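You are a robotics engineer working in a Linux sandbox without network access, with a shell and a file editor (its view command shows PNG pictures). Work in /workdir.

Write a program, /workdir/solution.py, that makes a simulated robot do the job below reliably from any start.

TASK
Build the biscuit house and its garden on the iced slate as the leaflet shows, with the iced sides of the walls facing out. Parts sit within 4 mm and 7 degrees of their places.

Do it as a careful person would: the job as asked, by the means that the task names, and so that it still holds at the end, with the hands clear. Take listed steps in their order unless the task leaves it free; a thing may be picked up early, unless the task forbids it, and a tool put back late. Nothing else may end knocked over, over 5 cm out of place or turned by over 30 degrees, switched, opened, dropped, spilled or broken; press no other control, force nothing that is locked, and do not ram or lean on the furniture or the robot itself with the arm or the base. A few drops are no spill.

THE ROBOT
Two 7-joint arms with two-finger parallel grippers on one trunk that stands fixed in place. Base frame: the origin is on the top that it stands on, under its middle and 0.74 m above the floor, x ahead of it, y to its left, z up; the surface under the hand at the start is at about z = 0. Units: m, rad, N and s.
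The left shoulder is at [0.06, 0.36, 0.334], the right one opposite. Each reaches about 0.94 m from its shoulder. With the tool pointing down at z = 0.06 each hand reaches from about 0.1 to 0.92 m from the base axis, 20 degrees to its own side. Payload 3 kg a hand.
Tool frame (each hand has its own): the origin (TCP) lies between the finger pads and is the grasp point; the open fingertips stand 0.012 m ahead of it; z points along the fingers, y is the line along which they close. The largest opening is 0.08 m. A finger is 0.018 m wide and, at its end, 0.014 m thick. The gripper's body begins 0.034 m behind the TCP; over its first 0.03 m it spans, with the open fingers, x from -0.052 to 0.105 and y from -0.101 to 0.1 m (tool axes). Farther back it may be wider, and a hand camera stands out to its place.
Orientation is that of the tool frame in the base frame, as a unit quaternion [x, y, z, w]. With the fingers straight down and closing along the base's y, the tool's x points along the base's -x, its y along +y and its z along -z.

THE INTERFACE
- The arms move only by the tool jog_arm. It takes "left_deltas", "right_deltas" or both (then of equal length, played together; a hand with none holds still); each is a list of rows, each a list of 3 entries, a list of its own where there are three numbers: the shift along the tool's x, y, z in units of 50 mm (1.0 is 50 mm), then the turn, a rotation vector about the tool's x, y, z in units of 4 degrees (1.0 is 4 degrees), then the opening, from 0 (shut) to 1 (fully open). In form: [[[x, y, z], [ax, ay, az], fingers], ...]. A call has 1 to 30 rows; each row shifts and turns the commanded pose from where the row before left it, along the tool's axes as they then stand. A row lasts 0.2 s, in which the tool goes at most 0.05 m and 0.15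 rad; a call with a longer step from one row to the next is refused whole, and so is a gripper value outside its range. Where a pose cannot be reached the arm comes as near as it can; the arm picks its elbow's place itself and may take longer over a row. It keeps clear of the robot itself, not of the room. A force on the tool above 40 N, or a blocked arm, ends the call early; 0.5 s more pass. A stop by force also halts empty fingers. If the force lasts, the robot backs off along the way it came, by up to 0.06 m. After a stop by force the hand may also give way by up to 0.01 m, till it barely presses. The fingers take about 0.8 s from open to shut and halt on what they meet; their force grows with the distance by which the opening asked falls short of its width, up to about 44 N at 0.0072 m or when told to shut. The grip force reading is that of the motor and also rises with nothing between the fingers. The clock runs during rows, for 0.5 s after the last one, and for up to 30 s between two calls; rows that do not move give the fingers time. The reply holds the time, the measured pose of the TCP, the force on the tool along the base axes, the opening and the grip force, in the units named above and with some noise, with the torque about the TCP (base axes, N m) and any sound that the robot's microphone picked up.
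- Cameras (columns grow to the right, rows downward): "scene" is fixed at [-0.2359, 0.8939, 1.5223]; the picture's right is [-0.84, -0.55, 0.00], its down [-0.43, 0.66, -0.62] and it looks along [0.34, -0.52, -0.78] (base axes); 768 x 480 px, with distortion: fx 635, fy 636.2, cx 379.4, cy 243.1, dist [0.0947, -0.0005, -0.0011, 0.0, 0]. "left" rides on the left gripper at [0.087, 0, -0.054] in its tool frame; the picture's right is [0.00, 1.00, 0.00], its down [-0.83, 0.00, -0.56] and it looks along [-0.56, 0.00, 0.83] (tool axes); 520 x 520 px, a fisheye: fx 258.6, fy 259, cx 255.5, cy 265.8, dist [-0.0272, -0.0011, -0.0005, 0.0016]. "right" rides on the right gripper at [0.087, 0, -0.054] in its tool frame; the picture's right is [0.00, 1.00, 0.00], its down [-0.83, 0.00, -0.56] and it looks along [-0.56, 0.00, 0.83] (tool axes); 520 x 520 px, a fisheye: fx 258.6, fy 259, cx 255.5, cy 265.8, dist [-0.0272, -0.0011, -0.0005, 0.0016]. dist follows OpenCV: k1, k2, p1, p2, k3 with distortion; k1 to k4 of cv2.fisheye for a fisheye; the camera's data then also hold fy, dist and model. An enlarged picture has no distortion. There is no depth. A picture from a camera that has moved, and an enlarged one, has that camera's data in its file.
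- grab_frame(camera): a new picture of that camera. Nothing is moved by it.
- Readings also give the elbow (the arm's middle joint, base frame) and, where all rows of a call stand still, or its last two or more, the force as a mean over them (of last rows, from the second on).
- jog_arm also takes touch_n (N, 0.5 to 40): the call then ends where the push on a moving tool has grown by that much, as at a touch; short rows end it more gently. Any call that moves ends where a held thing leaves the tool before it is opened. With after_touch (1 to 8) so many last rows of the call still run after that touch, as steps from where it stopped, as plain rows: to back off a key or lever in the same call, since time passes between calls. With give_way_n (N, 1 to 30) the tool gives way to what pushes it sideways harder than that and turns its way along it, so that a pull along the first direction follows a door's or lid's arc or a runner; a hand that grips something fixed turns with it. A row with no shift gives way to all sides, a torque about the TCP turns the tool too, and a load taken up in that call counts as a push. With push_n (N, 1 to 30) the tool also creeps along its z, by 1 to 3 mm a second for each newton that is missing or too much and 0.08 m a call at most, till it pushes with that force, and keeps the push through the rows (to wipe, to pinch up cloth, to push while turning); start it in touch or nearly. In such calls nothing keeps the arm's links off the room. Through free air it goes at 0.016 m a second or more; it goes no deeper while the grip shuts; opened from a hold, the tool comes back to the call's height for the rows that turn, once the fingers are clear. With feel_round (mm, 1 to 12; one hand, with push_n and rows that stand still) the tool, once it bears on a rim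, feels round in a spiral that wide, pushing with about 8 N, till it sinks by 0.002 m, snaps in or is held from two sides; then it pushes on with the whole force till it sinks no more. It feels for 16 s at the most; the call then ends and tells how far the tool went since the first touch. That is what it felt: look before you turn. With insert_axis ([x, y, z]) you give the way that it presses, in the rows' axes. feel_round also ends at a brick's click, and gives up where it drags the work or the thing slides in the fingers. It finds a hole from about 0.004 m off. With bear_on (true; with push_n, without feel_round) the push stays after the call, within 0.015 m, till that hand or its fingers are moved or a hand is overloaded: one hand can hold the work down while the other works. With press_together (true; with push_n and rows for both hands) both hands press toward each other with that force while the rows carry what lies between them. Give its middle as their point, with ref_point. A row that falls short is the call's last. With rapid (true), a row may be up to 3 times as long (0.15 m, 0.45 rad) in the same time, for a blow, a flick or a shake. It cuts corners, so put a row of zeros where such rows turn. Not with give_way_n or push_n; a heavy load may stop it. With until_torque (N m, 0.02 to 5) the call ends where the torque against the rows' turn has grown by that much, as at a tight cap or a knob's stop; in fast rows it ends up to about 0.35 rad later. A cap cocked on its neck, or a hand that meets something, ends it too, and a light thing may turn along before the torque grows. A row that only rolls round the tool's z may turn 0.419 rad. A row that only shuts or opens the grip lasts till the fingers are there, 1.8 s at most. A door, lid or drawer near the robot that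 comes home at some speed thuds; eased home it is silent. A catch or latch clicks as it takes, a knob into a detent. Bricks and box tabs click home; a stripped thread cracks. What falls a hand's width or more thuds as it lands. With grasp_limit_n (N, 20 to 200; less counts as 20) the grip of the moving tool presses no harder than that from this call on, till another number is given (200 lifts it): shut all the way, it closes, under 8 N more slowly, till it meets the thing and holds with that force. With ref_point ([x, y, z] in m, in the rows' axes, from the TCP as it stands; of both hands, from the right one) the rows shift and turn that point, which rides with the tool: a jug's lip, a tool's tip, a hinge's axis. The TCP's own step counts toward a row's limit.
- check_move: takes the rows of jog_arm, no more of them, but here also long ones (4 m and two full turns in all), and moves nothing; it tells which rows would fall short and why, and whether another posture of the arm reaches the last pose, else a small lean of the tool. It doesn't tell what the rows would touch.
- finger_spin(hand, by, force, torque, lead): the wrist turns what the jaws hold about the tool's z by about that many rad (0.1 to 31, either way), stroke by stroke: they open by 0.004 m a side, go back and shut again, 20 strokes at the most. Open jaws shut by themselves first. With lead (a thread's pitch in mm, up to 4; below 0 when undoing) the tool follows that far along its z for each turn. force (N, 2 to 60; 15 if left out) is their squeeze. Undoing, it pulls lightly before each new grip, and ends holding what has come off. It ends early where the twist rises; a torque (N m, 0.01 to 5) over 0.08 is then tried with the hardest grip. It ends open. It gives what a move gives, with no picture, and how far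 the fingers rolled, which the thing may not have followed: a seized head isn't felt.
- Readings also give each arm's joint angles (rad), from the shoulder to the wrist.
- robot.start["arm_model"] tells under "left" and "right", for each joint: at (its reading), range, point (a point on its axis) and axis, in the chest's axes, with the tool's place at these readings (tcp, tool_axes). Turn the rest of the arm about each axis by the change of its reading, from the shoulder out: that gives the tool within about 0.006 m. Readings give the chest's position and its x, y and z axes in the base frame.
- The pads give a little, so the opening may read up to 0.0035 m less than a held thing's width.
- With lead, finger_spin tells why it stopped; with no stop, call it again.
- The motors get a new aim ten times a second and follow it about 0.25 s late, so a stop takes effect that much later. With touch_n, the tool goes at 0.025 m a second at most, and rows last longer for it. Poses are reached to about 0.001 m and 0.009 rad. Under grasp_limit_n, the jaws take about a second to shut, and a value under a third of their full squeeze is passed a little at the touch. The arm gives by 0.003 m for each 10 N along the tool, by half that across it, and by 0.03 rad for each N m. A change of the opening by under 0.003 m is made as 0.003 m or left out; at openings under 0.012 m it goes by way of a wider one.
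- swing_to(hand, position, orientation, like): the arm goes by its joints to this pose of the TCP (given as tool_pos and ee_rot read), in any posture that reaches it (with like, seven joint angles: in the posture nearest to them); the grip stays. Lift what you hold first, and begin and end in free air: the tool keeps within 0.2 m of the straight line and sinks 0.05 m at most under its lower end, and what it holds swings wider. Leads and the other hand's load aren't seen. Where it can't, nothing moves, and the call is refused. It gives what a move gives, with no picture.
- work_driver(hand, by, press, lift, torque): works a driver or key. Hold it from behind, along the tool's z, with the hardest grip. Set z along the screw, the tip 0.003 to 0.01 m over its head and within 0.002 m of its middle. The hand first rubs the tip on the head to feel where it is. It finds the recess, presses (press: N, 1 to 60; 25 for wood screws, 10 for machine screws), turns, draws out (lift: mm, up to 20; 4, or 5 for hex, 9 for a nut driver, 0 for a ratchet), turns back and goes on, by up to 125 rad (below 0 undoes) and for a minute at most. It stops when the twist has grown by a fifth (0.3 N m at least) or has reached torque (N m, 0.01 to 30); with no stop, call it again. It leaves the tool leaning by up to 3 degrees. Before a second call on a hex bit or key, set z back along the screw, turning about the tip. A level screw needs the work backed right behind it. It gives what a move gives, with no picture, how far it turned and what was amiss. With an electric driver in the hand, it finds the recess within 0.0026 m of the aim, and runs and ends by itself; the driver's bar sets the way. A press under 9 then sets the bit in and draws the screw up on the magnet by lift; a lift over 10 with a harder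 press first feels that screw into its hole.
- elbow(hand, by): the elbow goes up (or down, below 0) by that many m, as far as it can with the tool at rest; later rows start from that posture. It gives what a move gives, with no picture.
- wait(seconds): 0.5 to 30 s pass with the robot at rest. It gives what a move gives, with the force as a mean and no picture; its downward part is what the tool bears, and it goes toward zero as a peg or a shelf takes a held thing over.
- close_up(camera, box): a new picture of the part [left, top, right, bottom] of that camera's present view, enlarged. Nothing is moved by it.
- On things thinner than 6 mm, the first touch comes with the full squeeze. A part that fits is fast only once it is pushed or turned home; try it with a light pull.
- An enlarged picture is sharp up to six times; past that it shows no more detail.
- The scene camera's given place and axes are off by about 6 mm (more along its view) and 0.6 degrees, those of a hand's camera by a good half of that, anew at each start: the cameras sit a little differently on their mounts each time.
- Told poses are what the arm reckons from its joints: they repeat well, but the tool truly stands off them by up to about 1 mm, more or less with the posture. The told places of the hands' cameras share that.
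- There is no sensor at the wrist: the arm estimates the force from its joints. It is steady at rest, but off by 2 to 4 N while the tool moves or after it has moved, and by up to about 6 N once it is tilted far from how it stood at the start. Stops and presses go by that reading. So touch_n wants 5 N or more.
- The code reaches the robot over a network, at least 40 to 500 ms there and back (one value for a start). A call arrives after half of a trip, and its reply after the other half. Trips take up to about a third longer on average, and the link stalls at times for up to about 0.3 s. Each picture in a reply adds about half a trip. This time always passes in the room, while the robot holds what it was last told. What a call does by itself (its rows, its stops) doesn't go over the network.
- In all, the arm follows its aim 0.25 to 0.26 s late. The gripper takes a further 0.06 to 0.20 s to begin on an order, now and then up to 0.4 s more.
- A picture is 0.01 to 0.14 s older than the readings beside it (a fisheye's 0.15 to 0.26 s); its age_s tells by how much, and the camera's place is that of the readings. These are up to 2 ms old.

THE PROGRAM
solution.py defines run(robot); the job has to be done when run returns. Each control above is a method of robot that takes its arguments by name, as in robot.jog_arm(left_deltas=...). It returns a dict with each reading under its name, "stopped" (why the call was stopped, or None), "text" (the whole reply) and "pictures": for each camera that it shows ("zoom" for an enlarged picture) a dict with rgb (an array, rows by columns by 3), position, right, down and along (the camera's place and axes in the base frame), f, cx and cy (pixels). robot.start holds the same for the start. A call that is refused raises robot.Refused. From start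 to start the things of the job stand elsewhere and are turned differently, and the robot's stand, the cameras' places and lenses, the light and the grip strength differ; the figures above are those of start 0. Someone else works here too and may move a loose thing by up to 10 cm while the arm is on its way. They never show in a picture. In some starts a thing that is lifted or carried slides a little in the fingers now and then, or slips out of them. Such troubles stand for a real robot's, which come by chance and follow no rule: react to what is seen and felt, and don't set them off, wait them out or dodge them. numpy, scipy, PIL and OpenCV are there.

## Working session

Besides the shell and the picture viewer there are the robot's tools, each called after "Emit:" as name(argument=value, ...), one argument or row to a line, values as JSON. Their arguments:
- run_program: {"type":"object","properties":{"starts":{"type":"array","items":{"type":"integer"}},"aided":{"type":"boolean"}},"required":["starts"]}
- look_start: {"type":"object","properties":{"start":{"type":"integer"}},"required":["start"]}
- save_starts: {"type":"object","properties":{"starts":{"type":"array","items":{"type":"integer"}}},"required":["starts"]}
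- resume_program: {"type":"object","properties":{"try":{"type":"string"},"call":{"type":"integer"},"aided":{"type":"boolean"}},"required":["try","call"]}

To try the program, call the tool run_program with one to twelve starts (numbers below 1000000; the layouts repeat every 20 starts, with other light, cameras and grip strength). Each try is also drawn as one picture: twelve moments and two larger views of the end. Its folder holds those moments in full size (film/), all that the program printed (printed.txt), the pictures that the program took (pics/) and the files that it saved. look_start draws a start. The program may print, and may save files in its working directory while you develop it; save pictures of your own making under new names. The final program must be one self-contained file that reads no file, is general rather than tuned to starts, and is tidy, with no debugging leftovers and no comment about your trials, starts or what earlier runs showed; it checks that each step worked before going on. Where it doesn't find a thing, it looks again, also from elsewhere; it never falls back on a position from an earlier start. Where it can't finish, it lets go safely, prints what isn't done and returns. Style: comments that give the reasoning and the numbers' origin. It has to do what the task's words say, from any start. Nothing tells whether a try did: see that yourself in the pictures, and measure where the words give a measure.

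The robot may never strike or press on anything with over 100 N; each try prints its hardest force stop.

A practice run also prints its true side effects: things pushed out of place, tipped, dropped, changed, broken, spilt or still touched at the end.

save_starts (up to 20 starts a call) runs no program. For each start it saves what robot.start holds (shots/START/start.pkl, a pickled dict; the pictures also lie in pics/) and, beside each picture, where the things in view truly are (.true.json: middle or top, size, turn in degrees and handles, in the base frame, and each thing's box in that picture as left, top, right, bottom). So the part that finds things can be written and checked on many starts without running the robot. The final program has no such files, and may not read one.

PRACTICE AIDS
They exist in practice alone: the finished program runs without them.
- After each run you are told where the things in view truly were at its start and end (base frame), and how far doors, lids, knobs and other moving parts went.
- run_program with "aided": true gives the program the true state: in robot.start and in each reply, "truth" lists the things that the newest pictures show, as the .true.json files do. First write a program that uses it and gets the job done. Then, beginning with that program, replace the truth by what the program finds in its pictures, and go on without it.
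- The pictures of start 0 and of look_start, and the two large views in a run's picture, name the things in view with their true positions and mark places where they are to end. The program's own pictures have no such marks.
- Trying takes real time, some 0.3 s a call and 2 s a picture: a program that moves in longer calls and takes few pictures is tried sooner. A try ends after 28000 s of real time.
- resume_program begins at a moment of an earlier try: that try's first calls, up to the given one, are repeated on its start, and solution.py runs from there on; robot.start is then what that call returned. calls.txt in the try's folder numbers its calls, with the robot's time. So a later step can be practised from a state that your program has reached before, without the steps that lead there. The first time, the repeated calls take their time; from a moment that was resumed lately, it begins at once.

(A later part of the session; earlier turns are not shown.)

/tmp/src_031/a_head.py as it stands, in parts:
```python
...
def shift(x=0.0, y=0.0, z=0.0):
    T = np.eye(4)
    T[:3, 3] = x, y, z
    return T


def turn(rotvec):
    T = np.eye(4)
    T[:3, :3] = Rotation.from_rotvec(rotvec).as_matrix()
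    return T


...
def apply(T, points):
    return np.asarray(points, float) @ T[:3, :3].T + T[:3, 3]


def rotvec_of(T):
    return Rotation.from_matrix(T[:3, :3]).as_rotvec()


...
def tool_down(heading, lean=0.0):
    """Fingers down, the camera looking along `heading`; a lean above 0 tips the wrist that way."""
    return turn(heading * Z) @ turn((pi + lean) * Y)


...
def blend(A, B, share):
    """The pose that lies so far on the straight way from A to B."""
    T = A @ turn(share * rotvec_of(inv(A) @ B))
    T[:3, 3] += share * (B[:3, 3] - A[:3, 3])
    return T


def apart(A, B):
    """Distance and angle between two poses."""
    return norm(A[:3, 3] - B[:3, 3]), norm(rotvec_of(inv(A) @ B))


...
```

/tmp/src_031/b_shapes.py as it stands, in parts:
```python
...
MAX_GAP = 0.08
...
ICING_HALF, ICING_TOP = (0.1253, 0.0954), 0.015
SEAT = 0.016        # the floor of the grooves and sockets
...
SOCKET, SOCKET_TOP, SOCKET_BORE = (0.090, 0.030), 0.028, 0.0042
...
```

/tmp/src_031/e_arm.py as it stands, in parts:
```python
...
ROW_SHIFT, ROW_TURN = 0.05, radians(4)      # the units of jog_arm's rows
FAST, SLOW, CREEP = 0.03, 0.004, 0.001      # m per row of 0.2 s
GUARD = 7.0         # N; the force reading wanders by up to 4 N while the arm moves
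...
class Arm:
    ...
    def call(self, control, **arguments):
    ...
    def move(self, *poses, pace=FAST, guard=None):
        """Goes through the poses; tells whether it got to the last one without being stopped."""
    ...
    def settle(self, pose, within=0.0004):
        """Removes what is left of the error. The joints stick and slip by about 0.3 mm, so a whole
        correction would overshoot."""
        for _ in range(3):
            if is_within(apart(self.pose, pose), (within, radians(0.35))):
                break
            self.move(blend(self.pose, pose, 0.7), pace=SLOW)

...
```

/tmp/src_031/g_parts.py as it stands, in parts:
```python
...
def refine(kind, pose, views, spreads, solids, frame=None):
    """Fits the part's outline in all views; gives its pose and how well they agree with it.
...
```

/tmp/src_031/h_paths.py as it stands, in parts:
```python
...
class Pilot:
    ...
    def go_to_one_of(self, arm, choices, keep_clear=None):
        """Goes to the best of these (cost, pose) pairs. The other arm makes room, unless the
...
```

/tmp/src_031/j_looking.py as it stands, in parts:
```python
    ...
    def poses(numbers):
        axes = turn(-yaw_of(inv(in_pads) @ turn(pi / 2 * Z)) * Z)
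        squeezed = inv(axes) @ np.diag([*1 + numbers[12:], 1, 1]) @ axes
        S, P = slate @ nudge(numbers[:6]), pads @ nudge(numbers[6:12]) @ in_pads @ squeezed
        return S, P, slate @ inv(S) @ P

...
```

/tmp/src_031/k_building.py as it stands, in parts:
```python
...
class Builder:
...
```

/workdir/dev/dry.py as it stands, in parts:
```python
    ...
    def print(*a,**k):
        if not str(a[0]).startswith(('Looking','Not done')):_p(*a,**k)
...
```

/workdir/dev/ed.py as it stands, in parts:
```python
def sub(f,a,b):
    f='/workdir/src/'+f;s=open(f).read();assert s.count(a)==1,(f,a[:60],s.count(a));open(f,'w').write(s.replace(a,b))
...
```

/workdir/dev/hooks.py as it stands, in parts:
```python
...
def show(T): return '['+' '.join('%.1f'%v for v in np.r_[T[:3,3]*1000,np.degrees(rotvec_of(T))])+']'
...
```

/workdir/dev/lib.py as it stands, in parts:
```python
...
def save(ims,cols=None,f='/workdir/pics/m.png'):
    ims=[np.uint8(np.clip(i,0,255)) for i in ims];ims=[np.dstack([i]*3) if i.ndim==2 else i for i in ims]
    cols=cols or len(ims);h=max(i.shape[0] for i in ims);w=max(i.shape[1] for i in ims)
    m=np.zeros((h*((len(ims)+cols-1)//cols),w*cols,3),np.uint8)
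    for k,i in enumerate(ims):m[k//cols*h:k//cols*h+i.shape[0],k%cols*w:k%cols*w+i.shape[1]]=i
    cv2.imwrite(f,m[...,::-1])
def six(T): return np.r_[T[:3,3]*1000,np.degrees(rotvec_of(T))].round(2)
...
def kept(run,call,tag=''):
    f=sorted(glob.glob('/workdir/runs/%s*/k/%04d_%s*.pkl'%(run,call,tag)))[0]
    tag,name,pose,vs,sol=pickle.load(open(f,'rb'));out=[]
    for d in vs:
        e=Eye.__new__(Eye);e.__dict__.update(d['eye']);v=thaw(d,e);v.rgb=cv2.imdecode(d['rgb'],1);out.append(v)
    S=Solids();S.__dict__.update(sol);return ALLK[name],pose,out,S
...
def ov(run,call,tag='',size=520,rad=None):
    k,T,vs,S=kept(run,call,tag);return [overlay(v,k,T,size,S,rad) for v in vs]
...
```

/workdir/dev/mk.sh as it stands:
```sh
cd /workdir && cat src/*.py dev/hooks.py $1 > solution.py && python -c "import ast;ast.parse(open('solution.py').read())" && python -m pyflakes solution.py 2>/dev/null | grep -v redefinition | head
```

```bash
cd /workdir && sed -n '/^class Kind/,$p' src/b_shapes.py
```

```text
class Kind:
    """What is known of one sort of part. Its frame has the origin under its middle and z up;
    the icing of a wall or gable is on its -y side.

    grips: (frame between the pads, width there, cost). turns: the angles about its z that leave it
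    looking the same. leans: those of the tool, in degrees, that suit it. rack: what holds it on its
    board, so high above that as `rest` says; a part without one may lie about anywhere. pinches: for
    a part that 20 N would dent, by how much the opening falls short of its width, try by try.
    """

    def __init__(self, name, colours, lofts, solids, grips, turns, leans, rack=None, rest=0.0, pinches=()):
        self.name, self.colours, self.mesh, self.solids = name, colours, Mesh(lofts), solids
        self.grips, self.turns, self.leans, self.pinches = grips, turns, np.radians(leans), pinches
        self.is_loose, self.is_round = rack is None, len(turns) > 6
        self.rack, self.rest = rack or Solids(), rest
        self.skin = solids.skin(0.012)
        self.middle = (self.mesh.points.max(0) + self.mesh.points.min(0)) / 2
        self.radius = norm(self.mesh.points - self.middle, axis=1).max()
        # It is looked for near its top, where neighbours hide least of it.
        self.slice = 0.008 if self.is_loose else 0.8 * self.mesh.points[:, 2].max()

    def rack_under(self, pose):
        return self.rack.at(pose) if is_upright(pose) else Solids()


def is_upright(pose):
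    return pose[2, 2] > math.cos(radians(4))


def around(n):
    return np.arange(n) * 2 * pi / n


def grips(headings, height, width, x=0.0, cost=0.0):
    return [(planar(x, 0, height, heading), width, cost + 10 * abs(x)) for heading in headings]


def rails(half_length):
    return box(half_length, 0.009, (0, 0.008))


# All sizes below were read off close-ups from several sides, to about 0.3 mm.
ROOF_PITCH = radians(35)
GABLE_OUTLINE = [(0.050, 0), (0.050, 0.036), (0.065, 0.0445), (0.0695, 0.051), (0.0655, 0.0545),
                 (0.0605, 0.048), (0.003, 0.088)]
GABLE_SOLIDS = union([box(0.050, 0.003, (0, 0.055)), box(0.0695, 0.003, (0.040, 0.0545))] + [
    box((0, side * 0.069), 0.003, (-0.030, 0)).at(shift(z=0.089) @ turn(side * ROOF_PITCH * Y))
    for side in (1, -1)])
FENCE_OUTLINE = [(0.025, 0)] + [(0.025 - 0.00625 * i, 0.032 if i % 2 else 0.027) for i in range(5)]
STAR_SECTION = (1.0, 0.925, 0.832, 0.795, 0.832, 0.925) * 6     # every 10 degrees, a point on +x
TIP_SECTION = (0.855, 0.875, 0.95, 1.0, 0.95, 0.875) * 8        # a valley on +x
STAR_THICKNESS = 0.011
ALONG_X = turn(pi / 2 * Y)
WIDE_LEANS, SMALL_LEANS = range(-30, 60, 10), range(-30, 40, 10)
# The pads press with 2 to 4 N for each mm. At about 3 N the jaws may snap shut with their full force,
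# so a grip stays well under that (the first two tries only centre the part) or goes straight past it.
LIGHT_PINCH, FIRM_PINCH = (-0.0015, -0.0005, 0.0005), (0.0027,)


def gable(name):
    return Kind(name, "biscuit", [slab(GABLE_OUTLINE, 0.006)], GABLE_SOLIDS,
                [g for x in (0, -0.02, 0.02) for g in grips(around(2), 0.078 - 0.6 * abs(x), 0.006, x, 25 * abs(x))],
                [0.0], SMALL_LEANS, rails(0.03))


def star(name, radius):
    # It is best taken across two valleys, where flat pads centre it; else it may turn in the grip.
    askew = [a for i, a in enumerate(around(24)) if i % 4]
    return Kind(name, "green", [lathe([(radius, 0), (radius, STAR_THICKNESS)], STAR_SECTION)],
                post(0.92 * radius, (0, STAR_THICKNESS)),
                grips(around(6), 0.0105, 1.73 * radius) + grips(askew, 0.0105, 1.97 * radius, cost=2.0),
                around(6), WIDE_LEANS)


def roll_grips(x, cost=0.0):
    # Where the palm lacks room, the hand is tilted round the roll.
    return [(shift(x, 0, 0.007) @ turn(tilt * X) @ planar(0, 0, 0.005, heading), 0.014, cost + 2 * abs(tilt))
            for tilt in np.radians([0, -10, 10]) for heading in around(2)]


DOOR_GABLE, WINDOW_GABLE = gable("door gable"), gable("round window gable")
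WALL = Kind("wall", "biscuit", [slab([(0.046, 0), (0.046, 0.052)], 0.006)], box(0.046, 0.003, (0, 0.052)),
            [g for x in (0, -0.015, 0.015, -0.03, 0.03) for g in grips(around(2), 0.046, 0.006, x, 600 * x * x)],
            [0.0], SMALL_LEANS, rails(0.03))
PANELS = DOOR_GABLE, WINDOW_GABLE, WALL
KNOB = 0.017        # the height of the middle of a roof's red knob
ROOF = Kind("roof", "chocolate",
            [[[(0.035, -0.065, z), (0.035, 0.065, z), (-0.035, 0.065, z), (-0.035, -0.065, z)]
              for z in (0, 0.006)]],
            box(0.035, 0.065, (0, 0.006)) + post(0.009, (0.006, 0.026)),
            grips(around(8), KNOB, 0.0172), around(2), (-30, -15, 0, 15, 30),
            box(0.035, 0.065, (-0.008, 0)), rest=0.008, pinches=FIRM_PINCH)
# Points and tangents of the four scalloped lines of icing on a roof, which show better than its edges.
ROOF_PIPING = np.swapaxes([[(side * (x + 0.004 * math.sin(a % pi)), 0.02 * a / pi, 0.0065),
                            unit(np.array([side * 0.004 * math.cos(a % pi), 0.02 / pi, 0]))]
                           for side in (1, -1) for x in (0.016, 0.028) for a in np.arange(-23.5, 24) * pi / 8], 0, 1)
ROLL_RESTS = 0.04       # it lies on two rests, so far from its middle
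ROLL = Kind("wafer roll", "wafer",
            [[apply(shift(z=0.007) @ ALONG_X, r) for r in lathe([(0.007, -0.06), (0.007, 0.06)])]],
            post(0.007, (-0.06, 0.06)).at(shift(z=0.007) @ ALONG_X),
            [g for x in (0, -0.012, 0.012, -0.024, 0.024) for g in roll_grips(x, 3500 * x * x)], around(2), WIDE_LEANS,
            union(box(0.004, 0.013, (-0.007, 0.005)).at(shift(x)) for x in (-ROLL_RESTS, ROLL_RESTS)),
            rest=0.007, pinches=LIGHT_PINCH)
STICK = Kind("chocolate stick", "chocolate", [lathe([(0.004, 0), (0.004, 0.071), (0.003, 0.072)])],
             post(0.004, (0, 0.072)), grips(around(12), 0.058, 0.008) + grips(around(12), 0.036, 0.008, cost=1.5),
             around(12), SMALL_LEANS, post(0.011, (0, 0.015)))
STARS = [star("large star", 0.0285), star("medium star", 0.02375), star("small star", 0.019),
         star("tiny star", 0.01425)]
# The tip has eight ribs and, like a star, sits best with a valley towards each pad. Beside a board's
# edge the fingers may have to take it higher up, where they hold less of it.
TIP = Kind("meringue tip", "meringue",
           [lathe([(0.011, 0), (0.011, 0.017)], TIP_SECTION) + lathe([(0.010, 0.0171), (0.001, 0.033)], (1.0,) * 48)],
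           post(0.010, (0, 0.020)) + post(0.006, (0.020, 0.033)),
           [g for height, cost in ((0.0105, 0.0), (0.015, 0.7), (0.020, 2.5))
            for askew, width in ((0, 0.019), (-1, 0.020), (1, 0.020), (2, 0.0205))
            for g in grips(around(8) + askew * pi / 16, height, width, cost=cost + 3 * abs(askew))],
           around(16), WIDE_LEANS, pinches=LIGHT_PINCH)
SNOWMAN = Kind("snowman", "sugar red chocolate",
               [lathe([(0.0135, 0), (0.0135, 0.018), (0.011, 0.023), (0.010, 0.026), (0.010, 0.0365),
                       (0.0078, 0.040), (0.007, 0.0401), (0.006, 0.048)])],
               post(0.0135, (0, 0.024)) + post(0.010, (0.024, 0.040)) + post(0.007, (0.040, 0.048)),
               grips(around(12), 0.035, 0.020) + grips(around(12), 0.014, 0.027, cost=1.5), around(12), WIDE_LEANS)
# A fence is taken by its ends, askew where room is short: across its faces the palm would meet the roof.
FENCE = Kind("fence", "wafer", [slab(FENCE_OUTLINE, 0.006)], box(0.025, 0.003, (0, 0.032)),
             [g for a in np.radians([0, -10, 10, -20, 20]) for height in (0.0235, 0.028)
              for g in grips(around(2) + pi / 2 + a, height, 0.050, cost=5 * abs(a) + 100 * (height - 0.0235))],
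             around(2), range(-30, 35, 5), rails(0.018))

# The slate's frame: origin under its middle, x along its long side, the fences on its -y side.
SLATE_HALF, SLATE_TOP = (0.130, 0.100), 0.012
ICING_HALF, ICING_TOP = (0.1253, 0.0954), 0.015
SEAT = 0.016        # the floor of the grooves and sockets
HOUSE, FLOOR_HALF, RAIL_TOP = (-0.042, 0.026), (0.0429, 0.0465), 0.025
SOCKET, SOCKET_TOP, SOCKET_BORE = (0.090, 0.030), 0.028, 0.0042
RING, RING_TOP, RING_BORE = (0.085, -0.062), 0.021, 0.0142
FENCE_SLOTS, FENCE_SLOT_HALF, FENCE_RAIL_TOP = [(-0.088, -0.080), (0.004, -0.080)], (0.0253, 0.0032), 0.023
SLATE_SOLIDS = union([box(*SLATE_HALF, (0, ICING_TOP)),
                      box(0.056, 0.059, (ICING_TOP, RAIL_TOP)).at(shift(*HOUSE)),
                      post(0.011, (ICING_TOP, SOCKET_TOP)).at(shift(*SOCKET)),
                      post(0.019, (ICING_TOP, RING_TOP)).at(shift(*RING))]
                     + [box(0.031, 0.009, (ICING_TOP, FENCE_RAIL_TOP)).at(shift(*s)) for s in FENCE_SLOTS])
BOARD_HALF, BOARD_TOP = (0.140, 0.130), 0.010


HOVER = 0.012       # a held part is measured so far above the mouth of its place
STICK_TOP = SEAT + 0.072


class Place:
    """Where a part belongs on the slate, and its way there: it is measured at the first pose,
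    lined up 3 mm over the mouth, which lies `depth` above its seat, and let go `drop` above that."""

    def __init__(self, kind, pose, depth, drop=0.0):
        self.kind, self.pose = kind, pose
        self.part, self.is_done = None, False       # what sits there, and whether it sits well enough
        self.way = [raised(pose, height) for height in (depth + HOVER, depth + 0.003, drop)]
        self.is_slot = abs(pose[2, 3] - SEAT) < 1e-6
        self.is_in_tree = math.dist(pose[:2, 3], SOCKET) < 1e-6
        self.failures = []      # the arms and grasps with which it could not be filled
        self.mendings = self.shoves = 0
        self.is_deferred = False        # behind the other places of its step


def wall_place(house, side):
    # A wall has only 0.5 mm of play between the gables, whose edges are 60 mm high there. So it
    # goes down between them askew, which leaves 3 mm, and is straightened over its groove.
    place = Place(WALL, house @ planar(side * 0.0466, 0, 0, side * pi / 2), RAIL_TOP - SEAT)
    askew = house @ planar(side * 0.028, 0, 0, side * pi / 2 + radians(23))
    place.way[:1] = [raised(askew, 0.095), raised(askew, 0.020)]
    return place


def roof_place(house, side):
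    # A roof's lower edge rests in the corner of the gables' hooks, which are 8 mm high. It comes
    # down 3 mm uphill of them, and is let go 1 mm from them and 1 mm above the gables.
    slope = house @ shift(side * 0.0605, 0, 0.048) @ turn(side * ROOF_PITCH * Y)
    place = Place(ROOF, slope @ shift(-side * 0.035), 0)
    place.way = [place.pose @ shift(-side * uphill, 0, above)
                 for uphill, above in ((0.003, 0.018), (0.003, 0.004), (0.001, 0.001))]
    return place


def tree_place(kind, tier):
    # The palm, 48 mm above a held star's underside, must stay 4 mm over the stick's top:
    # the lowest stars slide down the rest by themselves.
    seat = SOCKET_TOP + tier * STAR_THICKNESS
    return Place(kind, shift(*SOCKET, seat), STICK_TOP - seat, max(0.0007, STICK_TOP - 0.044 - seat))


def leaflet():
    """The places in the order of the leaflet's steps 2 to 10 (step 1 is the slate itself)."""
    house, groove = shift(*HOUSE, SEAT), RAIL_TOP - SEAT
    return [[Place(WINDOW_GABLE, house @ planar(0, 0.0501, 0, pi), groove),
             Place(DOOR_GABLE, house @ planar(0, -0.0501, 0), groove)],
            [wall_place(house, side) for side in (1, -1)],
            [roof_place(house, side) for side in (1, -1)],
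            # The roll lies in the notch between the roofs; the fingertips must stay above them.
            [Place(ROLL, house @ planar(0, 0, 0.0888, pi / 2), 0.005, 0.003)],
            [Place(STICK, shift(*SOCKET, SEAT), SOCKET_TOP - SEAT)],
            *([tree_place(kind, tier)] for tier, kind in enumerate(STARS + [TIP])),
            [Place(FENCE, shift(*slot, SEAT), FENCE_RAIL_TOP - SEAT) for slot in FENCE_SLOTS]
            + [Place(SNOWMAN, shift(*RING, SEAT), RING_TOP - SEAT)]]
```

```bash
cd /workdir && cat > dev/t81.py <<'E'
import glob,re,sys,numpy as np
from scipy.spatial.transform import Rotation as R
rows=[]
for f in sorted(g for r in sys.argv[1:] for g in glob.glob('runs/%s_start*/log.txt'%r)):
    cur=None
    for l in open(f):
        br=[np.array(x.split(),float) for x in re.findall(r'\[([-\d. ]+)\]',l)]
        if ' PLAN ' in l:
            cur=None
            if 'star' in l:
                M=R.from_rotvec(np.radians(br[0][3:])).as_matrix();cur=dict(run=f[5:17],k=l.split()[2],lean=np.degrees(np.arctan2(M[2,0],-M[2,2])))
        elif cur is not None:
            if ' stick ' in l and 'chocolate' not in l: cur['stick']=np.hypot(*br[0][:2])
            if '  grip' in l: w=l.split();cur['sq']=1000*(float(w[3])-float(w[2]))
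            if ' seated' in l: cur['seat']=br[0]
            if ' remeasure' in l and 'seat' in cur: cur['end']=br[0];rows.append(cur);cur=None
for k in('large','medium','small','tiny'):
    print(k)
    for le in sorted({round(r['lean'],-1) for r in rows if r['k']==k}):
        print('  lean',le,' '.join('%.1f(%.1f,%.1f)'%(r['end'][5]-r['seat'][5],r['stick'],np.hypot(*r['seat'][:2])) for r in rows if r['k']==k and round(r['lean'],-1)==le))
E
python dev/t81.py 02? 03?
```

```text
large
  lean -20.0 0.7(2.2,2.0)
  lean -10.0 -0.2(0.5,1.4) -1.4(1.2,0.4)
  lean 0.0 0.7(1.2,2.2) -0.2(0.3,0.5) -0.2(0.4,1.6) 0.5(0.3,0.9)
  lean 10.0 -1.2(0.4,1.6) 0.5(0.6,0.6) -0.5(0.3,0.4) -1.8(0.8,1.0) 0.5(1.4,1.0) 0.9(2.1,2.2) -2.3(1.1,0.3) -0.4(0.6,0.3) -1.0(1.7,1.8)
  lean 20.0 1.5(1.4,1.8) -0.6(0.1,0.4) 0.1(2.9,1.4) -0.1(3.0,2.0) -0.4(1.9,1.7) 0.1(1.2,0.7) -0.9(1.8,0.3)
  lean 30.0 0.1(0.4,1.4) -0.3(1.3,1.5) -7.7(2.3,1.3)
medium
  lean -20.0 -0.5(0.8,0.8) 0.2(0.8,0.7) 0.1(0.5,1.0) 0.0(0.7,1.4) 1.1(0.2,0.7)
  lean 0.0 0.5(1.2,0.9) -1.6(1.0,1.1) 0.0(1.0,0.7)
  lean 10.0 0.6(1.1,1.2)
  lean 20.0 -1.2(2.2,1.4)
  lean 30.0 -0.2(3.0,2.8) 1.3(2.5,2.5) -3.1(2.8,1.0) 1.6(2.3,6.3) -0.8(1.0,1.9) 1.0(1.9,1.4) -5.3(2.3,1.2) -9.4(2.2,3.0)
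  lean 40.0 1.5(2.6,1.6) 2.1(1.3,0.7) -1.5(1.5,2.4) 0.1(2.3,1.4) 1.6(6.9,1.2) 0.8(1.8,0.3) -0.6(3.5,1.3)
small
  lean -20.0 1.2(0.6,1.1) 1.4(0.5,0.8) 2.3(5.7,0.6) 3.3(1.1,0.6) -0.6(0.4,1.6) 1.1(0.4,1.5) 1.7(4.6,1.1)
  lean -10.0 -1.1(0.4,0.1)
  lean -0.0 -3.1(0.8,0.8) 1.6(0.4,0.4) 1.3(0.5,0.9) 0.7(0.4,0.5) -0.9(0.3,0.8) 0.1(1.0,2.5) 0.8(0.8,0.5)
  lean 10.0 -1.3(2.6,0.9) 1.1(1.2,1.1)
  lean 30.0 0.4(2.4,2.2) 0.8(2.9,2.1) 0.9(1.4,1.5)
  lean 40.0 0.3(1.4,0.8) -0.6(1.3,1.4)
tiny
  lean -20.0 -0.1(0.7,0.5) -0.1(0.6,0.7) 2.9(0.8,2.1)
  lean -10.0 -3.1(0.9,0.4) -0.6(0.5,0.9)
  lean 0.0 0.6(0.7,1.6) -0.6(0.2,0.2)
  lean 10.0 -0.5(0.3,1.0)
  lean 20.0 1.9(1.6,1.6)
  lean 30.0 1.7(2.9,0.7) -1.6(3.6,1.3) -1.9(1.9,1.6) -0.1(1.8,1.4) 0.5(2.0,0.4) -2.9(2.6,1.2) 1.5(1.7,1.1) 0.2(3.1,0.5) 2.6(1.9,2.4) -0.8(1.8,1.4)
  lean 40.0 -0.9(2.2,1.6)
```

```bash
cd /workdir && awk '$1>=591 && $1<=597' runs/031_start119/trace.txt | grep -v "close_up\|grab"| sed 's/\] \[[^]]*\] None/]/' ; python - <<'E'
import sys;sys.path.insert(0,'/workdir/dev')
from lib import *
save(ov('031_start115',616,'stick',400,.05)+ov('031_start119',587,'stick',400,.05))
E
cat src/e_arm.py | sed -n '1,170p'
```

```text
591 1032.1 1336 jog_arm right [423.0 107.2 109.2 9.2 -149.9 3.3] 0.0374 [0.7, 1.0, 0.3] []
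592 1038.8 1345 jog_arm right [424.0 107.4 80.2 9.8 -149.9 3.4] 0.0374 [1.5, 1.1, 1.1] []
593 1043.2 1351 jog_arm right [424.9 107.1 62.2 9.8 -149.9 3.4] 0.0374 [0.7, -0.1, 0.8] []
596 1045.5 1356 jog_arm right [422.4 106.2 61.9 9.0 -149.9 4.5] 0.0374 [2.7, 2.2, 0.2] []
597 1047.2 1359 jog_arm right [422.4 106.0 61.7 9.0 -149.9 4.5] 0.0476 [2.2, 2.0, -0.5] []

# ---------------------------------------------------------------- the robot's controls

ROW_SHIFT, ROW_TURN = 0.05, radians(4)      # the units of jog_arm's rows
FAST, SLOW, CREEP = 0.03, 0.004, 0.001      # m per row of 0.2 s
GUARD = 7.0         # N; the force reading wanders by up to 4 N while the arm moves
GRIP_FORCE = 20     # N; the lowest limit there is, as everything here is food
NO_LIMIT = 200      # only without a limit do the jaws go straight to the opening asked
FIRM = 4.0          # N; under this, the motor's reading does not tell whether something is held


class Arm:
    """One arm's state and its moves. Moves are made relative to the measured pose, which takes
    out the offset of about 1 mm between the commanded pose and the reached one."""

    def __init__(self, hand, robot, arms):
        self.hand, self.robot, self.arms = hand, robot, arms
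        self.kinematics = Kinematics(hand, robot.start)
        self.side = np.sign(self.kinematics.shoulder[1])
        self.read(robot.start)
        self.eye = Eye(robot.start["pictures"][hand], self.pose)
        self.opening = min(self.gap, MAX_GAP)
        self.load = None        # the part in the fingers
        self.grasp = None       # the tool's pose in that part's frame
        self.hold = None        # the fingers' gap and force when they took it

    @property
    def other(self):
        return self.arms[OTHER[self.hand]]

    def read(self, reply):
        if self.hand + "_tool_pos" in reply:
            self.pose = shift(*reply[self.hand + "_tool_pos"])
            self.pose[:3, :3] = Rotation.from_quat(reply[self.hand + "_ee_rot"]).as_matrix()
            self.joints = np.array(reply[self.hand + "_joint angles"], float)
            self.gap = float(reply[self.hand + "_finger_gap"])
            self.squeeze = float(reply[self.hand + "_finger_force"])

    def call(self, control, **arguments):
        reply = getattr(self.robot, control)(**arguments)
        for arm in self.arms.values():
            arm.read(reply)
        for arm in self.arms.values():
            if arm.load and (arm.is_slack() or "left the tool" in (reply.get("stopped") or "")):
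                arm.lose()
        return reply

    def is_slack(self):
        """Whether the fingers have lost their hold. A star that turns in them gets thinner, but not by half."""
        gap, squeeze = self.hold
        return self.gap < gap / 2 or squeeze > FIRM and self.squeeze < FIRM / 5

    def lose(self):
        name, self.load = self.load.kind.name, None
        raise Trouble("the %s slipped out of the fingers" % name)

    def bodies(self, joints=None):
        """Hand and links as solids; a link's sphere becomes a cube a little smaller than it."""
        tools, spheres = self.kinematics.forward(self.joints if joints is None else joints)
        links = Solids([shift(*c) for c in spheres[0]], np.outer(0.9 * RADII, np.ones(3)), 0 * RADII)
        return (HAND_BODY + fingers(self.gap)).at(tools[0]) + links

    def rows(self, poses, pace):
        """Rows along straight pieces through these poses; a turn counts with a lever of 0.1 m."""
        rows, last = [], self.pose
        for start, end in zip([self.pose] + poses, poses):
            length, angle = apart(start, end)
            count = math.ceil(max(length / pace, angle / min(10 * pace, 0.14), 1e-6))
            for i in range(1, count + 1):
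                pose = blend(start, end, i / count)
                step, last = inv(last) @ pose, pose
                rows.append([(step[:3, 3] / ROW_SHIFT).tolist(), (rotvec_of(step) / ROW_TURN).tolist(),
                             self.opening / MAX_GAP])
        return rows

    def move(self, *poses, pace=FAST, guard=None):
        """Goes through the poses; tells whether it got to the last one without being stopped."""
        rows = self.rows(list(poses), pace)
        options = {"touch_n": guard} if guard else {}
        for first in range(0, len(rows), 30):
            reply = self.call("jog_arm", **{self.hand + "_deltas": rows[first:first + 30]}, **options)
            if reply["stopped"]:
                note("stopped", self.hand, reply["stopped"], np.round(self.pose[:3, 3] - poses[-1][:3, 3], 4))
                if "on something" in reply["stopped"]:
                    raise Trouble("the %s arm leant on something" % self.hand)
                return False
        length, angle = apart(self.pose, poses[-1])
        return length < 0.006 and angle < radians(3)

    def settle(self, pose, within=0.0004):
        """Removes what is left of the error. The joints stick and slip by about 0.3 mm, so a whole
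        correction would overshoot."""
        for _ in range(3):
            if is_within(apart(self.pose, pose), (within, radians(0.35))):
                break
            self.move(blend(self.pose, pose, 0.7), pace=SLOW)

    def feel_in(self):
        """Presses a jammed part down in a spiral of 2 mm, until it finds its slot and is home."""
        still = [[0, 0, 0], [0, 0, 0], self.opening / MAX_GAP]
        reply = self.call("jog_arm", **{self.hand + "_deltas": [still] * 2}, push_n=6, feel_round=2,
                          insert_axis=(-self.pose[2, :3]).tolist())
        note("  felt", reply["text"].splitlines()[-2:])

    def swing(self, joints):
        """Goes to a posture by the joints; gives False if the robot finds no way there."""
        pose, before = self.kinematics.forward(joints)[0][0], self.joints
        try:
            reply = self.call("swing_to", hand=self.hand, position=pose[:3, 3].tolist(), like=joints.tolist(),
                              orientation=Rotation.from_matrix(pose[:3, :3]).as_quat().tolist())
        except self.robot.Refused as refusal:
            note("refused", refusal, self.hand, self.joints, joints, self.other.joints)
            return False
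        if reply["stopped"]:
            back = np.clip(before - self.joints, -0.08, 0.08)
            self.move(self.kinematics.forward(self.joints + back)[0][0])
            raise Trouble("the %s arm was stopped on its way" % self.hand)
        return True

    def rest(self):
        """Arm and fingers still creep by up to 1 mm for half a second after a move."""
        self.call("wait", seconds=0.5)

    def set_fingers(self, opening):
        self.opening = float(np.clip(opening, 0, MAX_GAP))
        still = [[0, 0, 0], [0, 0, 0], self.opening / MAX_GAP]
        self.call("jog_arm", **{self.hand + "_deltas": [still] * 4}, grasp_limit_n=NO_LIMIT if opening else GRIP_FORCE)

    def set_exactly(self, opening):
        """Sets a small opening to about 0.2 mm, in free air. The jaws move by whole millimetres, but
        a stroke of over 40 mm ends anywhere within half a millimetre, so that is repeated until it
        suits. The gap reads in steps of up to 0.4 mm, so it is read at several openings."""
        for i in range(40):
            self.set_fingers(MAX_GAP - 0.001 * (i % 5))
            misses = []
            for wider in (0.004, 0.011, 0.007, 0):
                self.set_fingers(opening + wider)
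                misses.append(self.gap - self.opening)
                if abs(np.mean(misses)) > 0.00006 + 0.00001 * i + 0.00025 / len(misses):
                    break
            else:
                note("  exact", i, np.round(1000 * np.array(misses), 2))
                return

    def pinch(self, openings):
        """Closes the fingers to each of these openings in turn; they make no steps under 3 mm."""
        for opening in openings:
            if self.opening < opening + 0.003:
                self.set_fingers(self.opening + 0.003)
            self.set_fingers(opening)
            note("  pinch", opening, self.gap, self.squeeze)

    def open_wide(self):
        """Takes the fingers out of the middle of the camera's picture."""
        if self.opening < MAX_GAP:
            self.set_fingers(MAX_GAP)

    def snap(self, points=None):
        """A picture, enlarged to these points unless they fill most of the fisheye anyway."""
        box = None if points is None else self.eye.box_round(points, self.pose)
        if box is None or box[2] - box[0] > 360:
            picture = self.call("grab_frame", camera=self.hand)["pictures"][self.hand]
        else:
            picture = self.call("close_up", camera=self.hand, box=box)["pictures"]["zoom"]
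        own_hand = (PALM + fingers(self.gap)).at(self.pose)
        return View(picture, self.eye, own_hand + self.bodies().beyond(self.pose[:3, 3], 0.25) + MAST
                    + self.other.bodies())
```

View /workdir/pics/m.png

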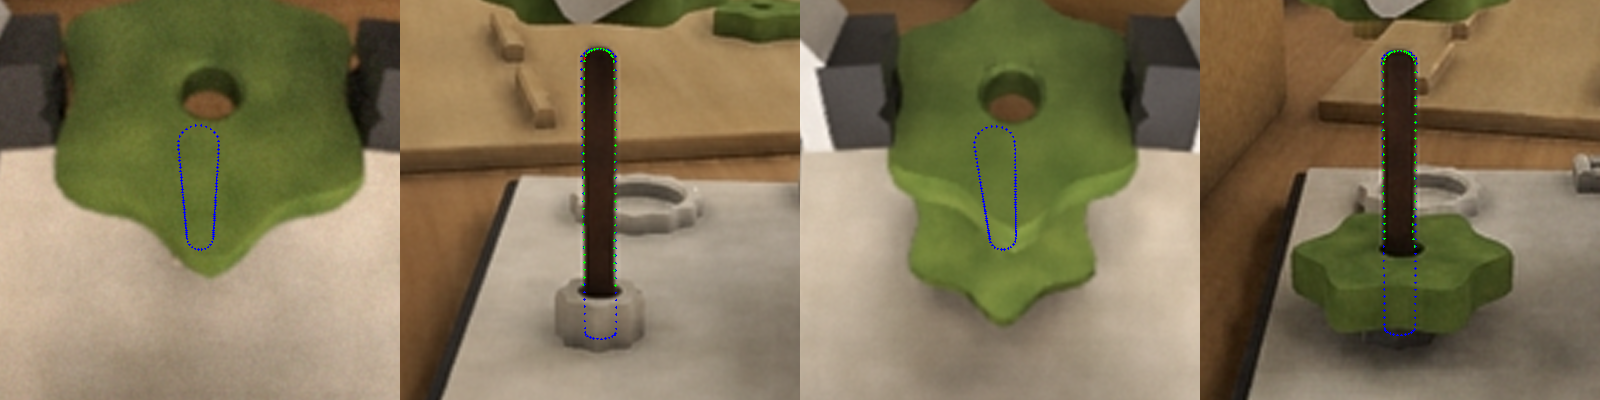

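```bash
cd /workdir && python - <<'E'
import sys;sys.path.insert(0,'/workdir/dev')
from lib import *
for run,calls in(('031_start119',(583,587,595)),('031_start115',(612,616,623))):
  for c in calls:
    k,T,vs,S=kept(run,c,'gauge')
    sock=S.poses[-4]  # socket rim
    print(c,'part',six(T),'socket',six(sock),'rel',six(inv(sock)@T))
E
awk '$1>=583 && $1<=597' runs/031_start119/trace.txt | cut -c1-150; sed -n '587,597p' runs/031_start119/calls.txt | cut -c1-250
```

```text
583 part [421.44 105.57 222.3    0.58   0.08 -50.67] socket [421.29 104.5   21.56  -0.1   -0.06   8.38] rel [  0.49   0.68 200.74   0.65   0.14 -59.05]
587 part [420.23 104.26  99.3   -0.04  -0.11 -51.56] socket [421.28 104.82  21.38  -0.16  -0.09   8.41] rel [ -1.02  -0.64  77.92   0.06   0.05 -59.97]
595 part [423.35 107.16  44.44   0.4    0.13 -50.9 ] socket [420.9  105.32  21.59  -0.3   -0.05   8.58] rel [  2.71   1.33  22.86   0.67   0.28 -59.47]
612 part [393.06  13.87 222.97  -0.02   0.13 -73.79] socket [392.85  13.82  21.32  -0.13   0.06 -13.66] rel [  0.03  -0.37 201.65   0.12   0.15 -60.13]
616 part [393.74  14.38  98.98  -0.14  -0.19 -73.54] socket [393.58  13.48  20.96  -0.01   0.06 -13.75] rel [ -0.14   0.89  78.02  -0.07  -0.24 -59.79]
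623 part [393.17  12.13  41.62  -0.14   0.05 -73.51] socket [393.36  13.4   20.75  -0.17   0.09 -13.6 ] rel [  0.09  -1.35  20.87   0.06   0.06 -59.91]
583 1022.8 1323 grab_frame right [423.3 105.3 240.2 11.2 -149.6 3.0] [0.567 0.483 0.286 1.635 0.199 1.454 0.634] None 0.0374 None 
584 1025.7 1326 jog_arm right [423.6 104.5 133.4 9.8 -149.4 3.3] [0.583 0.628 0.267 1.695 0.18  1.258 0.613] None 0.0374 [1.3, 0.6, 1.3] []
585 1027.1 1328 jog_arm right [422.1 104.5 117.2 9.8 -149.9 3.4] [0.59  0.649 0.264 1.703 0.173 1.223 0.611] None 0.0374 [0.7, 1.0, 1.0] []
586 1027.1 1329 close_up left [386.4 298.8 154.2 101.7 121.4 -23.6] [ 0.248 -0.286 -0.155  2.941  0.876  0.522 -2.077] None 0.08 None 
587 1027.1 1330 grab_frame right [422.1 104.5 117.2 9.8 -149.9 3.4] [0.59  0.649 0.264 1.703 0.173 1.223 0.611] None 0.0374 None 
588 1029.5 1333 jog_arm right [422.9 107.4 109.2 9.8 -149.9 3.4] [0.595 0.672 0.262 1.689 0.169 1.215 0.613] None 0.0374 [0.3, 0.7, 0.9] []
589 1030.4 1334 jog_arm right [423.0 107.4 109.3 9.8 -149.9 3.4] [0.595 0.672 0.262 1.689 0.169 1.215 0.613] None 0.0374 [0.3, 0.7, 0.9] []
590 1031.2 1335 jog_arm right [422.9 107.5 109.3 9.6 -149.8 4.2] [0.599 0.675 0.26  1.682 0.164 1.223 0.62 ] None 0.0374 [0.4, 1.0, 1.2] []
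591 1032.1 1336 jog_arm right [423.0 107.2 109.2 9.2 -149.9 3.3] [0.593 0.67  0.262 1.693 0.175 1.211 0.616] None 0.0374 [0.7, 1.0, 0.3] []
592 1038.8 1345 jog_arm right [424.0 107.4 80.2 9.8 -149.9 3.4] [0.6   0.726 0.255 1.679 0.162 1.173 0.602] None 0.0374 [1.5, 1.1, 1.1] []
593 1043.2 1351 jog_arm right [424.9 107.1 62.2 9.8 -149.9 3.4] [0.604 0.763 0.251 1.669 0.157 1.148 0.597] None 0.0374 [0.7, -0.1, 0.8] []
594 1043.2 1352 close_up left [386.4 298.7 154.2 101.7 121.4 -23.6] [ 0.248 -0.286 -0.154  2.941  0.876  0.522 -2.077] None 0.08 None 
595 1043.2 1353 grab_frame right [424.9 107.1 62.2 9.8 -149.9 3.4] [0.604 0.763 0.251 1.669 0.157 1.148 0.597] None 0.0374 None 
596 1045.5 1356 jog_arm right [422.4 106.2 61.9 9.0 -149.9 4.5] [0.611 0.759 0.246 1.674 0.155 1.152 0.614] None 0.0374 [2.7, 2.2, 0.2] []
597 1047.2 1359 jog_arm right [422.4 106.0 61.7 9.0 -149.9 4.5] [0.609 0.759 0.248 1.674 0.155 1.152 0.613] None 0.0476 [2.2, 2.0, -0.5] []
587 1027.6 s grab_frame
588 1029.5 s jog_arm
589 1030.4 s jog_arm
590 1031.2 s jog_arm
591 1032.1 s jog_arm
592 1038.8 s jog_arm
593 1043.2 s jog_arm
594 1043.4 s close_up
595 1043.8 s grab_frame
596 1045.5 s jog_arm
597 1047.2 s jog_arm
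```

```bash
cd /workdir && cat > dev/p13.py <<'E'

def run(robot):
    b=Builder(robot);a=b.arms[0]
    for heading,lean in((0.3,30),(2.0,30),(-1,0)):
        T=shift(.40,.12,.33)@tool_down(heading,radians(lean))
        if not b.pilot.go_to_one_of(a,[(0,T)]):print('no');continue
        for pace,guard in((CREEP,GUARD),(CREEP,None),(SLOW,GUARD),(CREEP,GUARD)):
            a.move(T);a.settle(T);e0=(a.pose-T)[:3,3]*1000
            G=shift(.0011,-.0017,-.047)@T
            a.move(G,pace=pace,guard=guard)
            print(heading,lean,pace,guard,e0.round(1),((a.pose-G)[:3,3]*1000).round(1),round(math.degrees(apart(a.pose,G)[1]),2))
    for d in(.0004,.0008,.0014,.003):
        p=a.pose
        a.call('jog_arm',left_deltas=[[[d,0,.02],[0,0,0],1]]*15+[[[d,0,-.02],[0,0,0],1]]*15)
        print(d*50*30,show(inv(p)@a.pose))
E
sh dev/mk.sh dev/p13.py
```

```text
(no output)
```

Emit:
run_program(
  starts=[0],
)

```text
start 0: the program ran to its end; ended at 178 s after 68 calls; force stops 0; side effects: none; picture: runs/032_start0/film.png
truly, at the start (base frame, m): iced slate middle [0.339, -0.046, 0.014], turned -84.0 degrees; door gable middle [0.395, 0.302, 0.054], turned -90.0 degrees; biscuit wall middle [0.395, 0.173, 0.036], turned -90.0 degrees; biscuit roof middle [0.42, -0.265, 0.031], turned -90.0 degrees; biscuit fence middle [0.325, 0.338, 0.026], turned -90.0 degrees; round window gable middle [0.46, 0.302, 0.054], turned -90.0 degrees; biscuit wall middle [0.46, 0.173, 0.036], turned -90.0 degrees; biscuit roof middle [0.42, -0.36, 0.031], turned -90.0 degrees; biscuit fence middle [0.325, 0.258, 0.026], turned -90.0 degrees; wafer roll middle [0.259, 0.295, 0.024], turned 0.0 degrees; sugar snowman middle [0.264, 0.192, 0.034], turned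 148.0 degrees; chocolate stick middle [0.46, -0.445, 0.046], turned -90.0 degrees; large star biscuit middle [0.28, -0.26, 0.016], turned -90.0 degrees; medium star biscuit middle [0.28, -0.393, 0.016], turned -90.0 degrees; small star biscuit middle [0.28, -0.332, 0.016], turned -90.0 degrees; tiny star biscuit middle [0.211, -0.532, 0.006], turned -131.0 degrees
truly, at the end (base frame, m): iced slate middle [0.339, -0.046, 0.014], turned -84.0 degrees; door gable middle [0.395, 0.302, 0.054], turned -90.0 degrees; biscuit wall middle [0.395, 0.173, 0.036], turned -90.0 degrees; biscuit roof middle [0.42, -0.265, 0.031], turned -90.0 degrees; biscuit fence middle [0.325, 0.338, 0.026], turned -90.0 degrees; round window gable middle [0.46, 0.302, 0.054], turned -90.0 degrees; biscuit wall middle [0.46, 0.173, 0.036], turned -90.0 degrees; biscuit roof middle [0.42, -0.36, 0.031], turned -90.0 degrees; biscuit fence middle [0.325, 0.258, 0.026], turned -90.0 degrees; wafer roll middle [0.259, 0.295, 0.024], turned 0.0 degrees; sugar snowman middle [0.264, 0.192, 0.034], turned 148.0 degrees; chocolate stick middle [0.46, -0.445, 0.046], turned -90.0 degrees; large star biscuit middle [0.28, -0.26, 0.016], turned -90.0 degrees; medium star biscuit middle [0.28, -0.393, 0.016], turned -90.0 degrees; small star biscuit middle [0.28, -0.332, 0.016], turned -90.0 degrees; tiny star biscuit middle [0.211, -0.532, 0.006], turned -131.0 degrees
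0.3 30 0.001 7.0 [ 0.3 -0.2  0.1] [0.3 2.2 1.8] 0.31
0.3 30 0.001 None [-0.2  0.   0. ] [0.3 1.9 1.5] 0.25
0.3 30 0.004 7.0 [-0.1  0.2 -0.2] [ 0.2 -0.5 -0.6] 0.33
0.3 30 0.001 7.0 [ 0.3 -1.1 -0.5] [-1.4  0.9 -1. ] 0.13
2.0 30 0.001 7.0 [-0.3  0.1  0.2] [-1.3  1.6 -1.7] 0.57
2.0 30 0.001 None [-0.2  0.1 -0.4] [-1.2  0.8 -1.3] 0.49
2.0 30 0.004 7.0 [0.1 0.1 0. ] [ 0.2  0.2 -0.2] 0.18
2.0 30 0.001 7.0 [-0.2  0.2 -0.3] [-0.6  1.3 -1.4] 0.37
-1 0 0.001 7.0 [-0.2 -0.7 -0.6] [-1.5  1.4 -0.1] 0.35
-1 0 0.001 None [-0.6 -0.6 -0.7] [-1.4  1.  -0.3] 0.13
-1 0 0.004 7.0 [ 0.3 -0.2 -0.3] [-0.1  0.5  0.3] 0.43
-1 0 0.001 7.0 [-0.5  0.4  0.3] [ 1.3 -1.7 -0.9] 0.67
0.6 [0.1 -0.0 0.4 -0.0 -0.0 0.0]
1.2 [-0.2 0.1 0.1 -0.0 -0.0 0.0]
2.0999999999999996 [2.6 0.0 -0.5 -0.0 -0.0 0.0]
4.5 [2.8 0.1 0.2 -0.0 -0.0 0.0]
```

```bash
cd /workdir && python - <<'E'
import sys;sys.path.insert(0,'dev')
from ed import *
sub('e_arm.py','''        """Rows along straight pieces through these poses; a turn counts with a lever of 0.1 m."""''',
'''        """Rows along straight pieces through these poses; a turn counts with a lever of 0.1 m.
        The robot rounds each row to 0.1 mm, so what is rounded off is made up for in the next."""''')
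sub('e_arm.py','''                pose = blend(start, end, i / count)
                step, last = inv(last) @ pose, pose
                rows.append([(step[:3, 3] / ROW_SHIFT).tolist(), (rotvec_of(step) / ROW_TURN).tolist(),
                             self.opening / MAX_GAP])
''','''                step = inv(last) @ blend(start, end, i / count)
                offset, rotvec = step[:3, 3].round(4), rotvec_of(step).round(3)
                last = last @ shift(*offset) @ turn(rotvec)
                rows.append([(offset / ROW_SHIFT).tolist(), (rotvec / ROW_TURN).tolist(), self.opening / MAX_GAP])
''')
E
cat > /tmp/s2.py <<'E'
import sys;sys.path.insert(0,'/workdir/dev')
from lib import *
for f in sorted(glob.glob('/workdir/runs/031_start1[01][159]/k/*_stick_*')):
    run=f.split('/')[3];c=int(f.split('/')[-1][:4])
    k,T,vs,S=kept(run,c,'stick');up=S.poses[-4]@shift(z=SEAT-(ICING_TOP+SOCKET_TOP)/2);o=[]
    for sp in([.0003]*3+[.03,.03,1e-6],[.0003,.0003,.002,.015,.015,1e-6],[.0003,.0003,.003,.01,.01,1e-6]):
        p,a=refine(k,up,vs,sp,S,frame=up@shift(z=.006));o.append((1000*apply(inv(up)@p,.072*Z)).round(1))
    print(run[-3:],c,*o)
E
OMP_NUM_THREADS=1 python /tmp/s2.py
```

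```text
101 536 [ 1.3  0.5 72. ] [ 0.4  0.2 72. ] [ 0.3  0.1 72. ]
101 623 [-1.3 -2.6 71.8] [ 0.1 -0.1 70.5] [ 0.1 -0.  70.4]
101 637 [-0.6  0.8 72. ] [-0.6  0.5 72. ] [-0.5  0.3 69.1]
101 681 [ 0.1  1.1 71.5] [-0.7  0.5 70.8] [-0.6  0.5 70.8]
101 717 [-1.4 -1.  71.9] [-0.6  0.3 71.1] [-0.5  0.3 71. ]
101 762 [-2.6 -1.2 71.8] [-0.2 -0.2 70.2] [ 0.  -0.1 70. ]
101 773 [-2.7  1.3 71.9] [-0.8  1.7 70.7] [-0.6  1.5 70.7]
105 505 [ 0.1 -0.3 72. ] [ 0.  -0.2 72. ] [-0.  -0.1 72. ]
105 541 [ 2.1 -1.2 71.7] [-0.  0. 71.] [-0.   0.  70.9]
105 556 [ 0.6 -3.1 71.7] [-1.2 -2.  71. ] [-1.1 -1.8 71. ]
105 567 [ 2.1 -1.1 71.8] [ 0.1  0.1 71. ] [ 0.1  0.1 71. ]
105 575 [ 2.  -1.1 71.8] [ 0.1  0.1 71.1] [ 0.1  0.1 71.1]
105 612 [ 1.2 -0.6 71.9] [ 0.2 -0.  70. ] [ 0.1  0.  70. ]
105 701 [ 0.   0.3 72. ] [ 0.   0.3 72.5] [-0.1  0.3 71.8]
105 754 [-0.7  0.3 71.9] [-0.5  0.2 71. ] [-0.4  0.2 71. ]
109 472 [-1.4  1.6 71.7] [-0.  -0.4 70.8] [-0.1 -0.3 70.8]
109 512 [ 4.  -5.6 71.4] [ 0.1 -0.1 72. ] [ 0.1 -0.  72. ]
109 552 [-0.9 -2.4 71.8] [ 0.5 -1.8 70.8] [ 0.5 -1.6 70.7]
109 649 [-1.5 -0.5 71.8] [-0.6 -0.1 70.3] [ 0.  -0.2 70.2]
109 698 [-2.1  1.4 71.9] [-0.1 -1.  70.4] [-0.2 -0.9 70.5]
111 673 [ 1.  -0.5 71.7] [ 1.4  0.2 71.3] [ 1.1 -0.1 71.4]
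111 708 [-0.  -1.8 71.8] [ 0.4 -0.1 71.2] [ 0.4 -0.1 71.2]
111 743 [ 0.2 -1.4 71.9] [ 0.5 -0.1 71.4] [ 0.5 -0.1 71.3]
111 783 [-0.4 -2.2 71.8] [-0.6 -0.1 71. ] [-0.5 -0.1 71. ]
111 871 [ 0.1  0.1 71.9] [ 0.1  0.1 71.9] [ 0.1  0.1 71.9]
115 616 [ 0.8  2.2 71.7] [ 0.8  0.  71. ] [ 0.7  0.  71. ]
115 664 [ 2.4  2.6 71.7] [ 2.1  0.1 70.9] [ 1.9  0.1 70.9]
115 936 [ 1.2  0.3 71.6] [ 1.1 -0.2 71. ] [ 1.  -0.1 71. ]
115 977 [-0.2 -0.  71.9] [-0.3  0.  71.7] [-0.3  0.  71.7]
115 1018 [ 0.1  1.1 71.9] [-0.5 -0.5 71.2] [-0.4 -0.5 71.2]
119 498 [-1.2 -0.  71.7] [-1.2 -0.2 70.8] [-1.1 -0.  70.8]
119 587 [ 0.2  2.2 71.8] [ 0.3 -0.  71.1] [ 0.3 -0.  71. ]
119 752 [ 0.8  0.2 71.8] [ 0.7  0.2 70.9] [ 0.6  0.2 70.9]
119 788 [ 0.8  0.2 71.4] [ 0.6 -0.1 71.1] [ 0.5 -0.1 71.1]
119 860 [-1.5  0.3 71.9] [-0.2  0.6 71.1] [-0.1  0.5 71.1]
```

```bash
cd /workdir && for n in 101 105 107 111 114 115 117; do echo "== $n"; grep -n "TROUBLE\|SLIP" runs/031_start$n/log.txt | cut -d: -f2- | cut -c1-150; done
```

```text
== 101
 318 SLIP at swing_to right [426.1 -241.2 241.8 86.1 -143.5 6.1] other [340.9 513.5 402.8 -43.9 172.2 0.9] clock 486.9
 318 TROUBLE the roof slipped out of the fingers
== 105
 372 TROUBLE the wafer roll has shifted in the fingers
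 840 TROUBLE the fence has shifted in the fingers
== 107
 508 SLIP at jog_arm left [279.9 -160.2 110.8 -121.7 -122.5 -10.7] other [-20.6 -985.7 456.4 134.2 118.0 -2.9] clock 849.0
 508 TROUBLE the large star slipped out of the fingers
 787 TROUBLE the fingers did not get hold of the small star
1027 TROUBLE the fence has shifted in the fingers
== 111
 292 SLIP at jog_arm right [421.3 -359.0 133.1 -63.1 -153.5 -8.0] other [340.9 512.8 403.3 -44.0 172.5 0.9] clock 450.8
 292 TROUBLE the roof slipped out of the fingers
 359 SLIP at jog_arm right [424.1 -359.2 59.0 -160.0 66.2 21.3] other [375.3 405.4 289.1 115.7 137.7 0.0] clock 565.5
 359 TROUBLE the roof slipped out of the fingers
== 114
 682 TROUBLE the medium star has shifted in the fingers
== 115
 452 TROUBLE the wafer roll slipped out of the fingers
== 117
  72 SLIP at swing_to left [340.9 -106.0 240.1 16.6 -169.4 1.4] other [374.4 -404.3 288.7 115.9 -137.7 -0.2] clock 119.9
  72 TROUBLE the round window gable slipped out of the fingers
 140 SLIP at jog_arm right [346.3 301.4 239.3 -126.7 127.6 0.2] other [-19.7 986.4 456.5 -134.0 117.7 3.0] clock 243.5
 140 TROUBLE the door gable slipped out of the fingers
 142 TROUBLE the right arm was stopped on its way
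 268 TROUBLE no grasp suits the round window gable
 328 TROUBLE no grasp suits the round window gable
```

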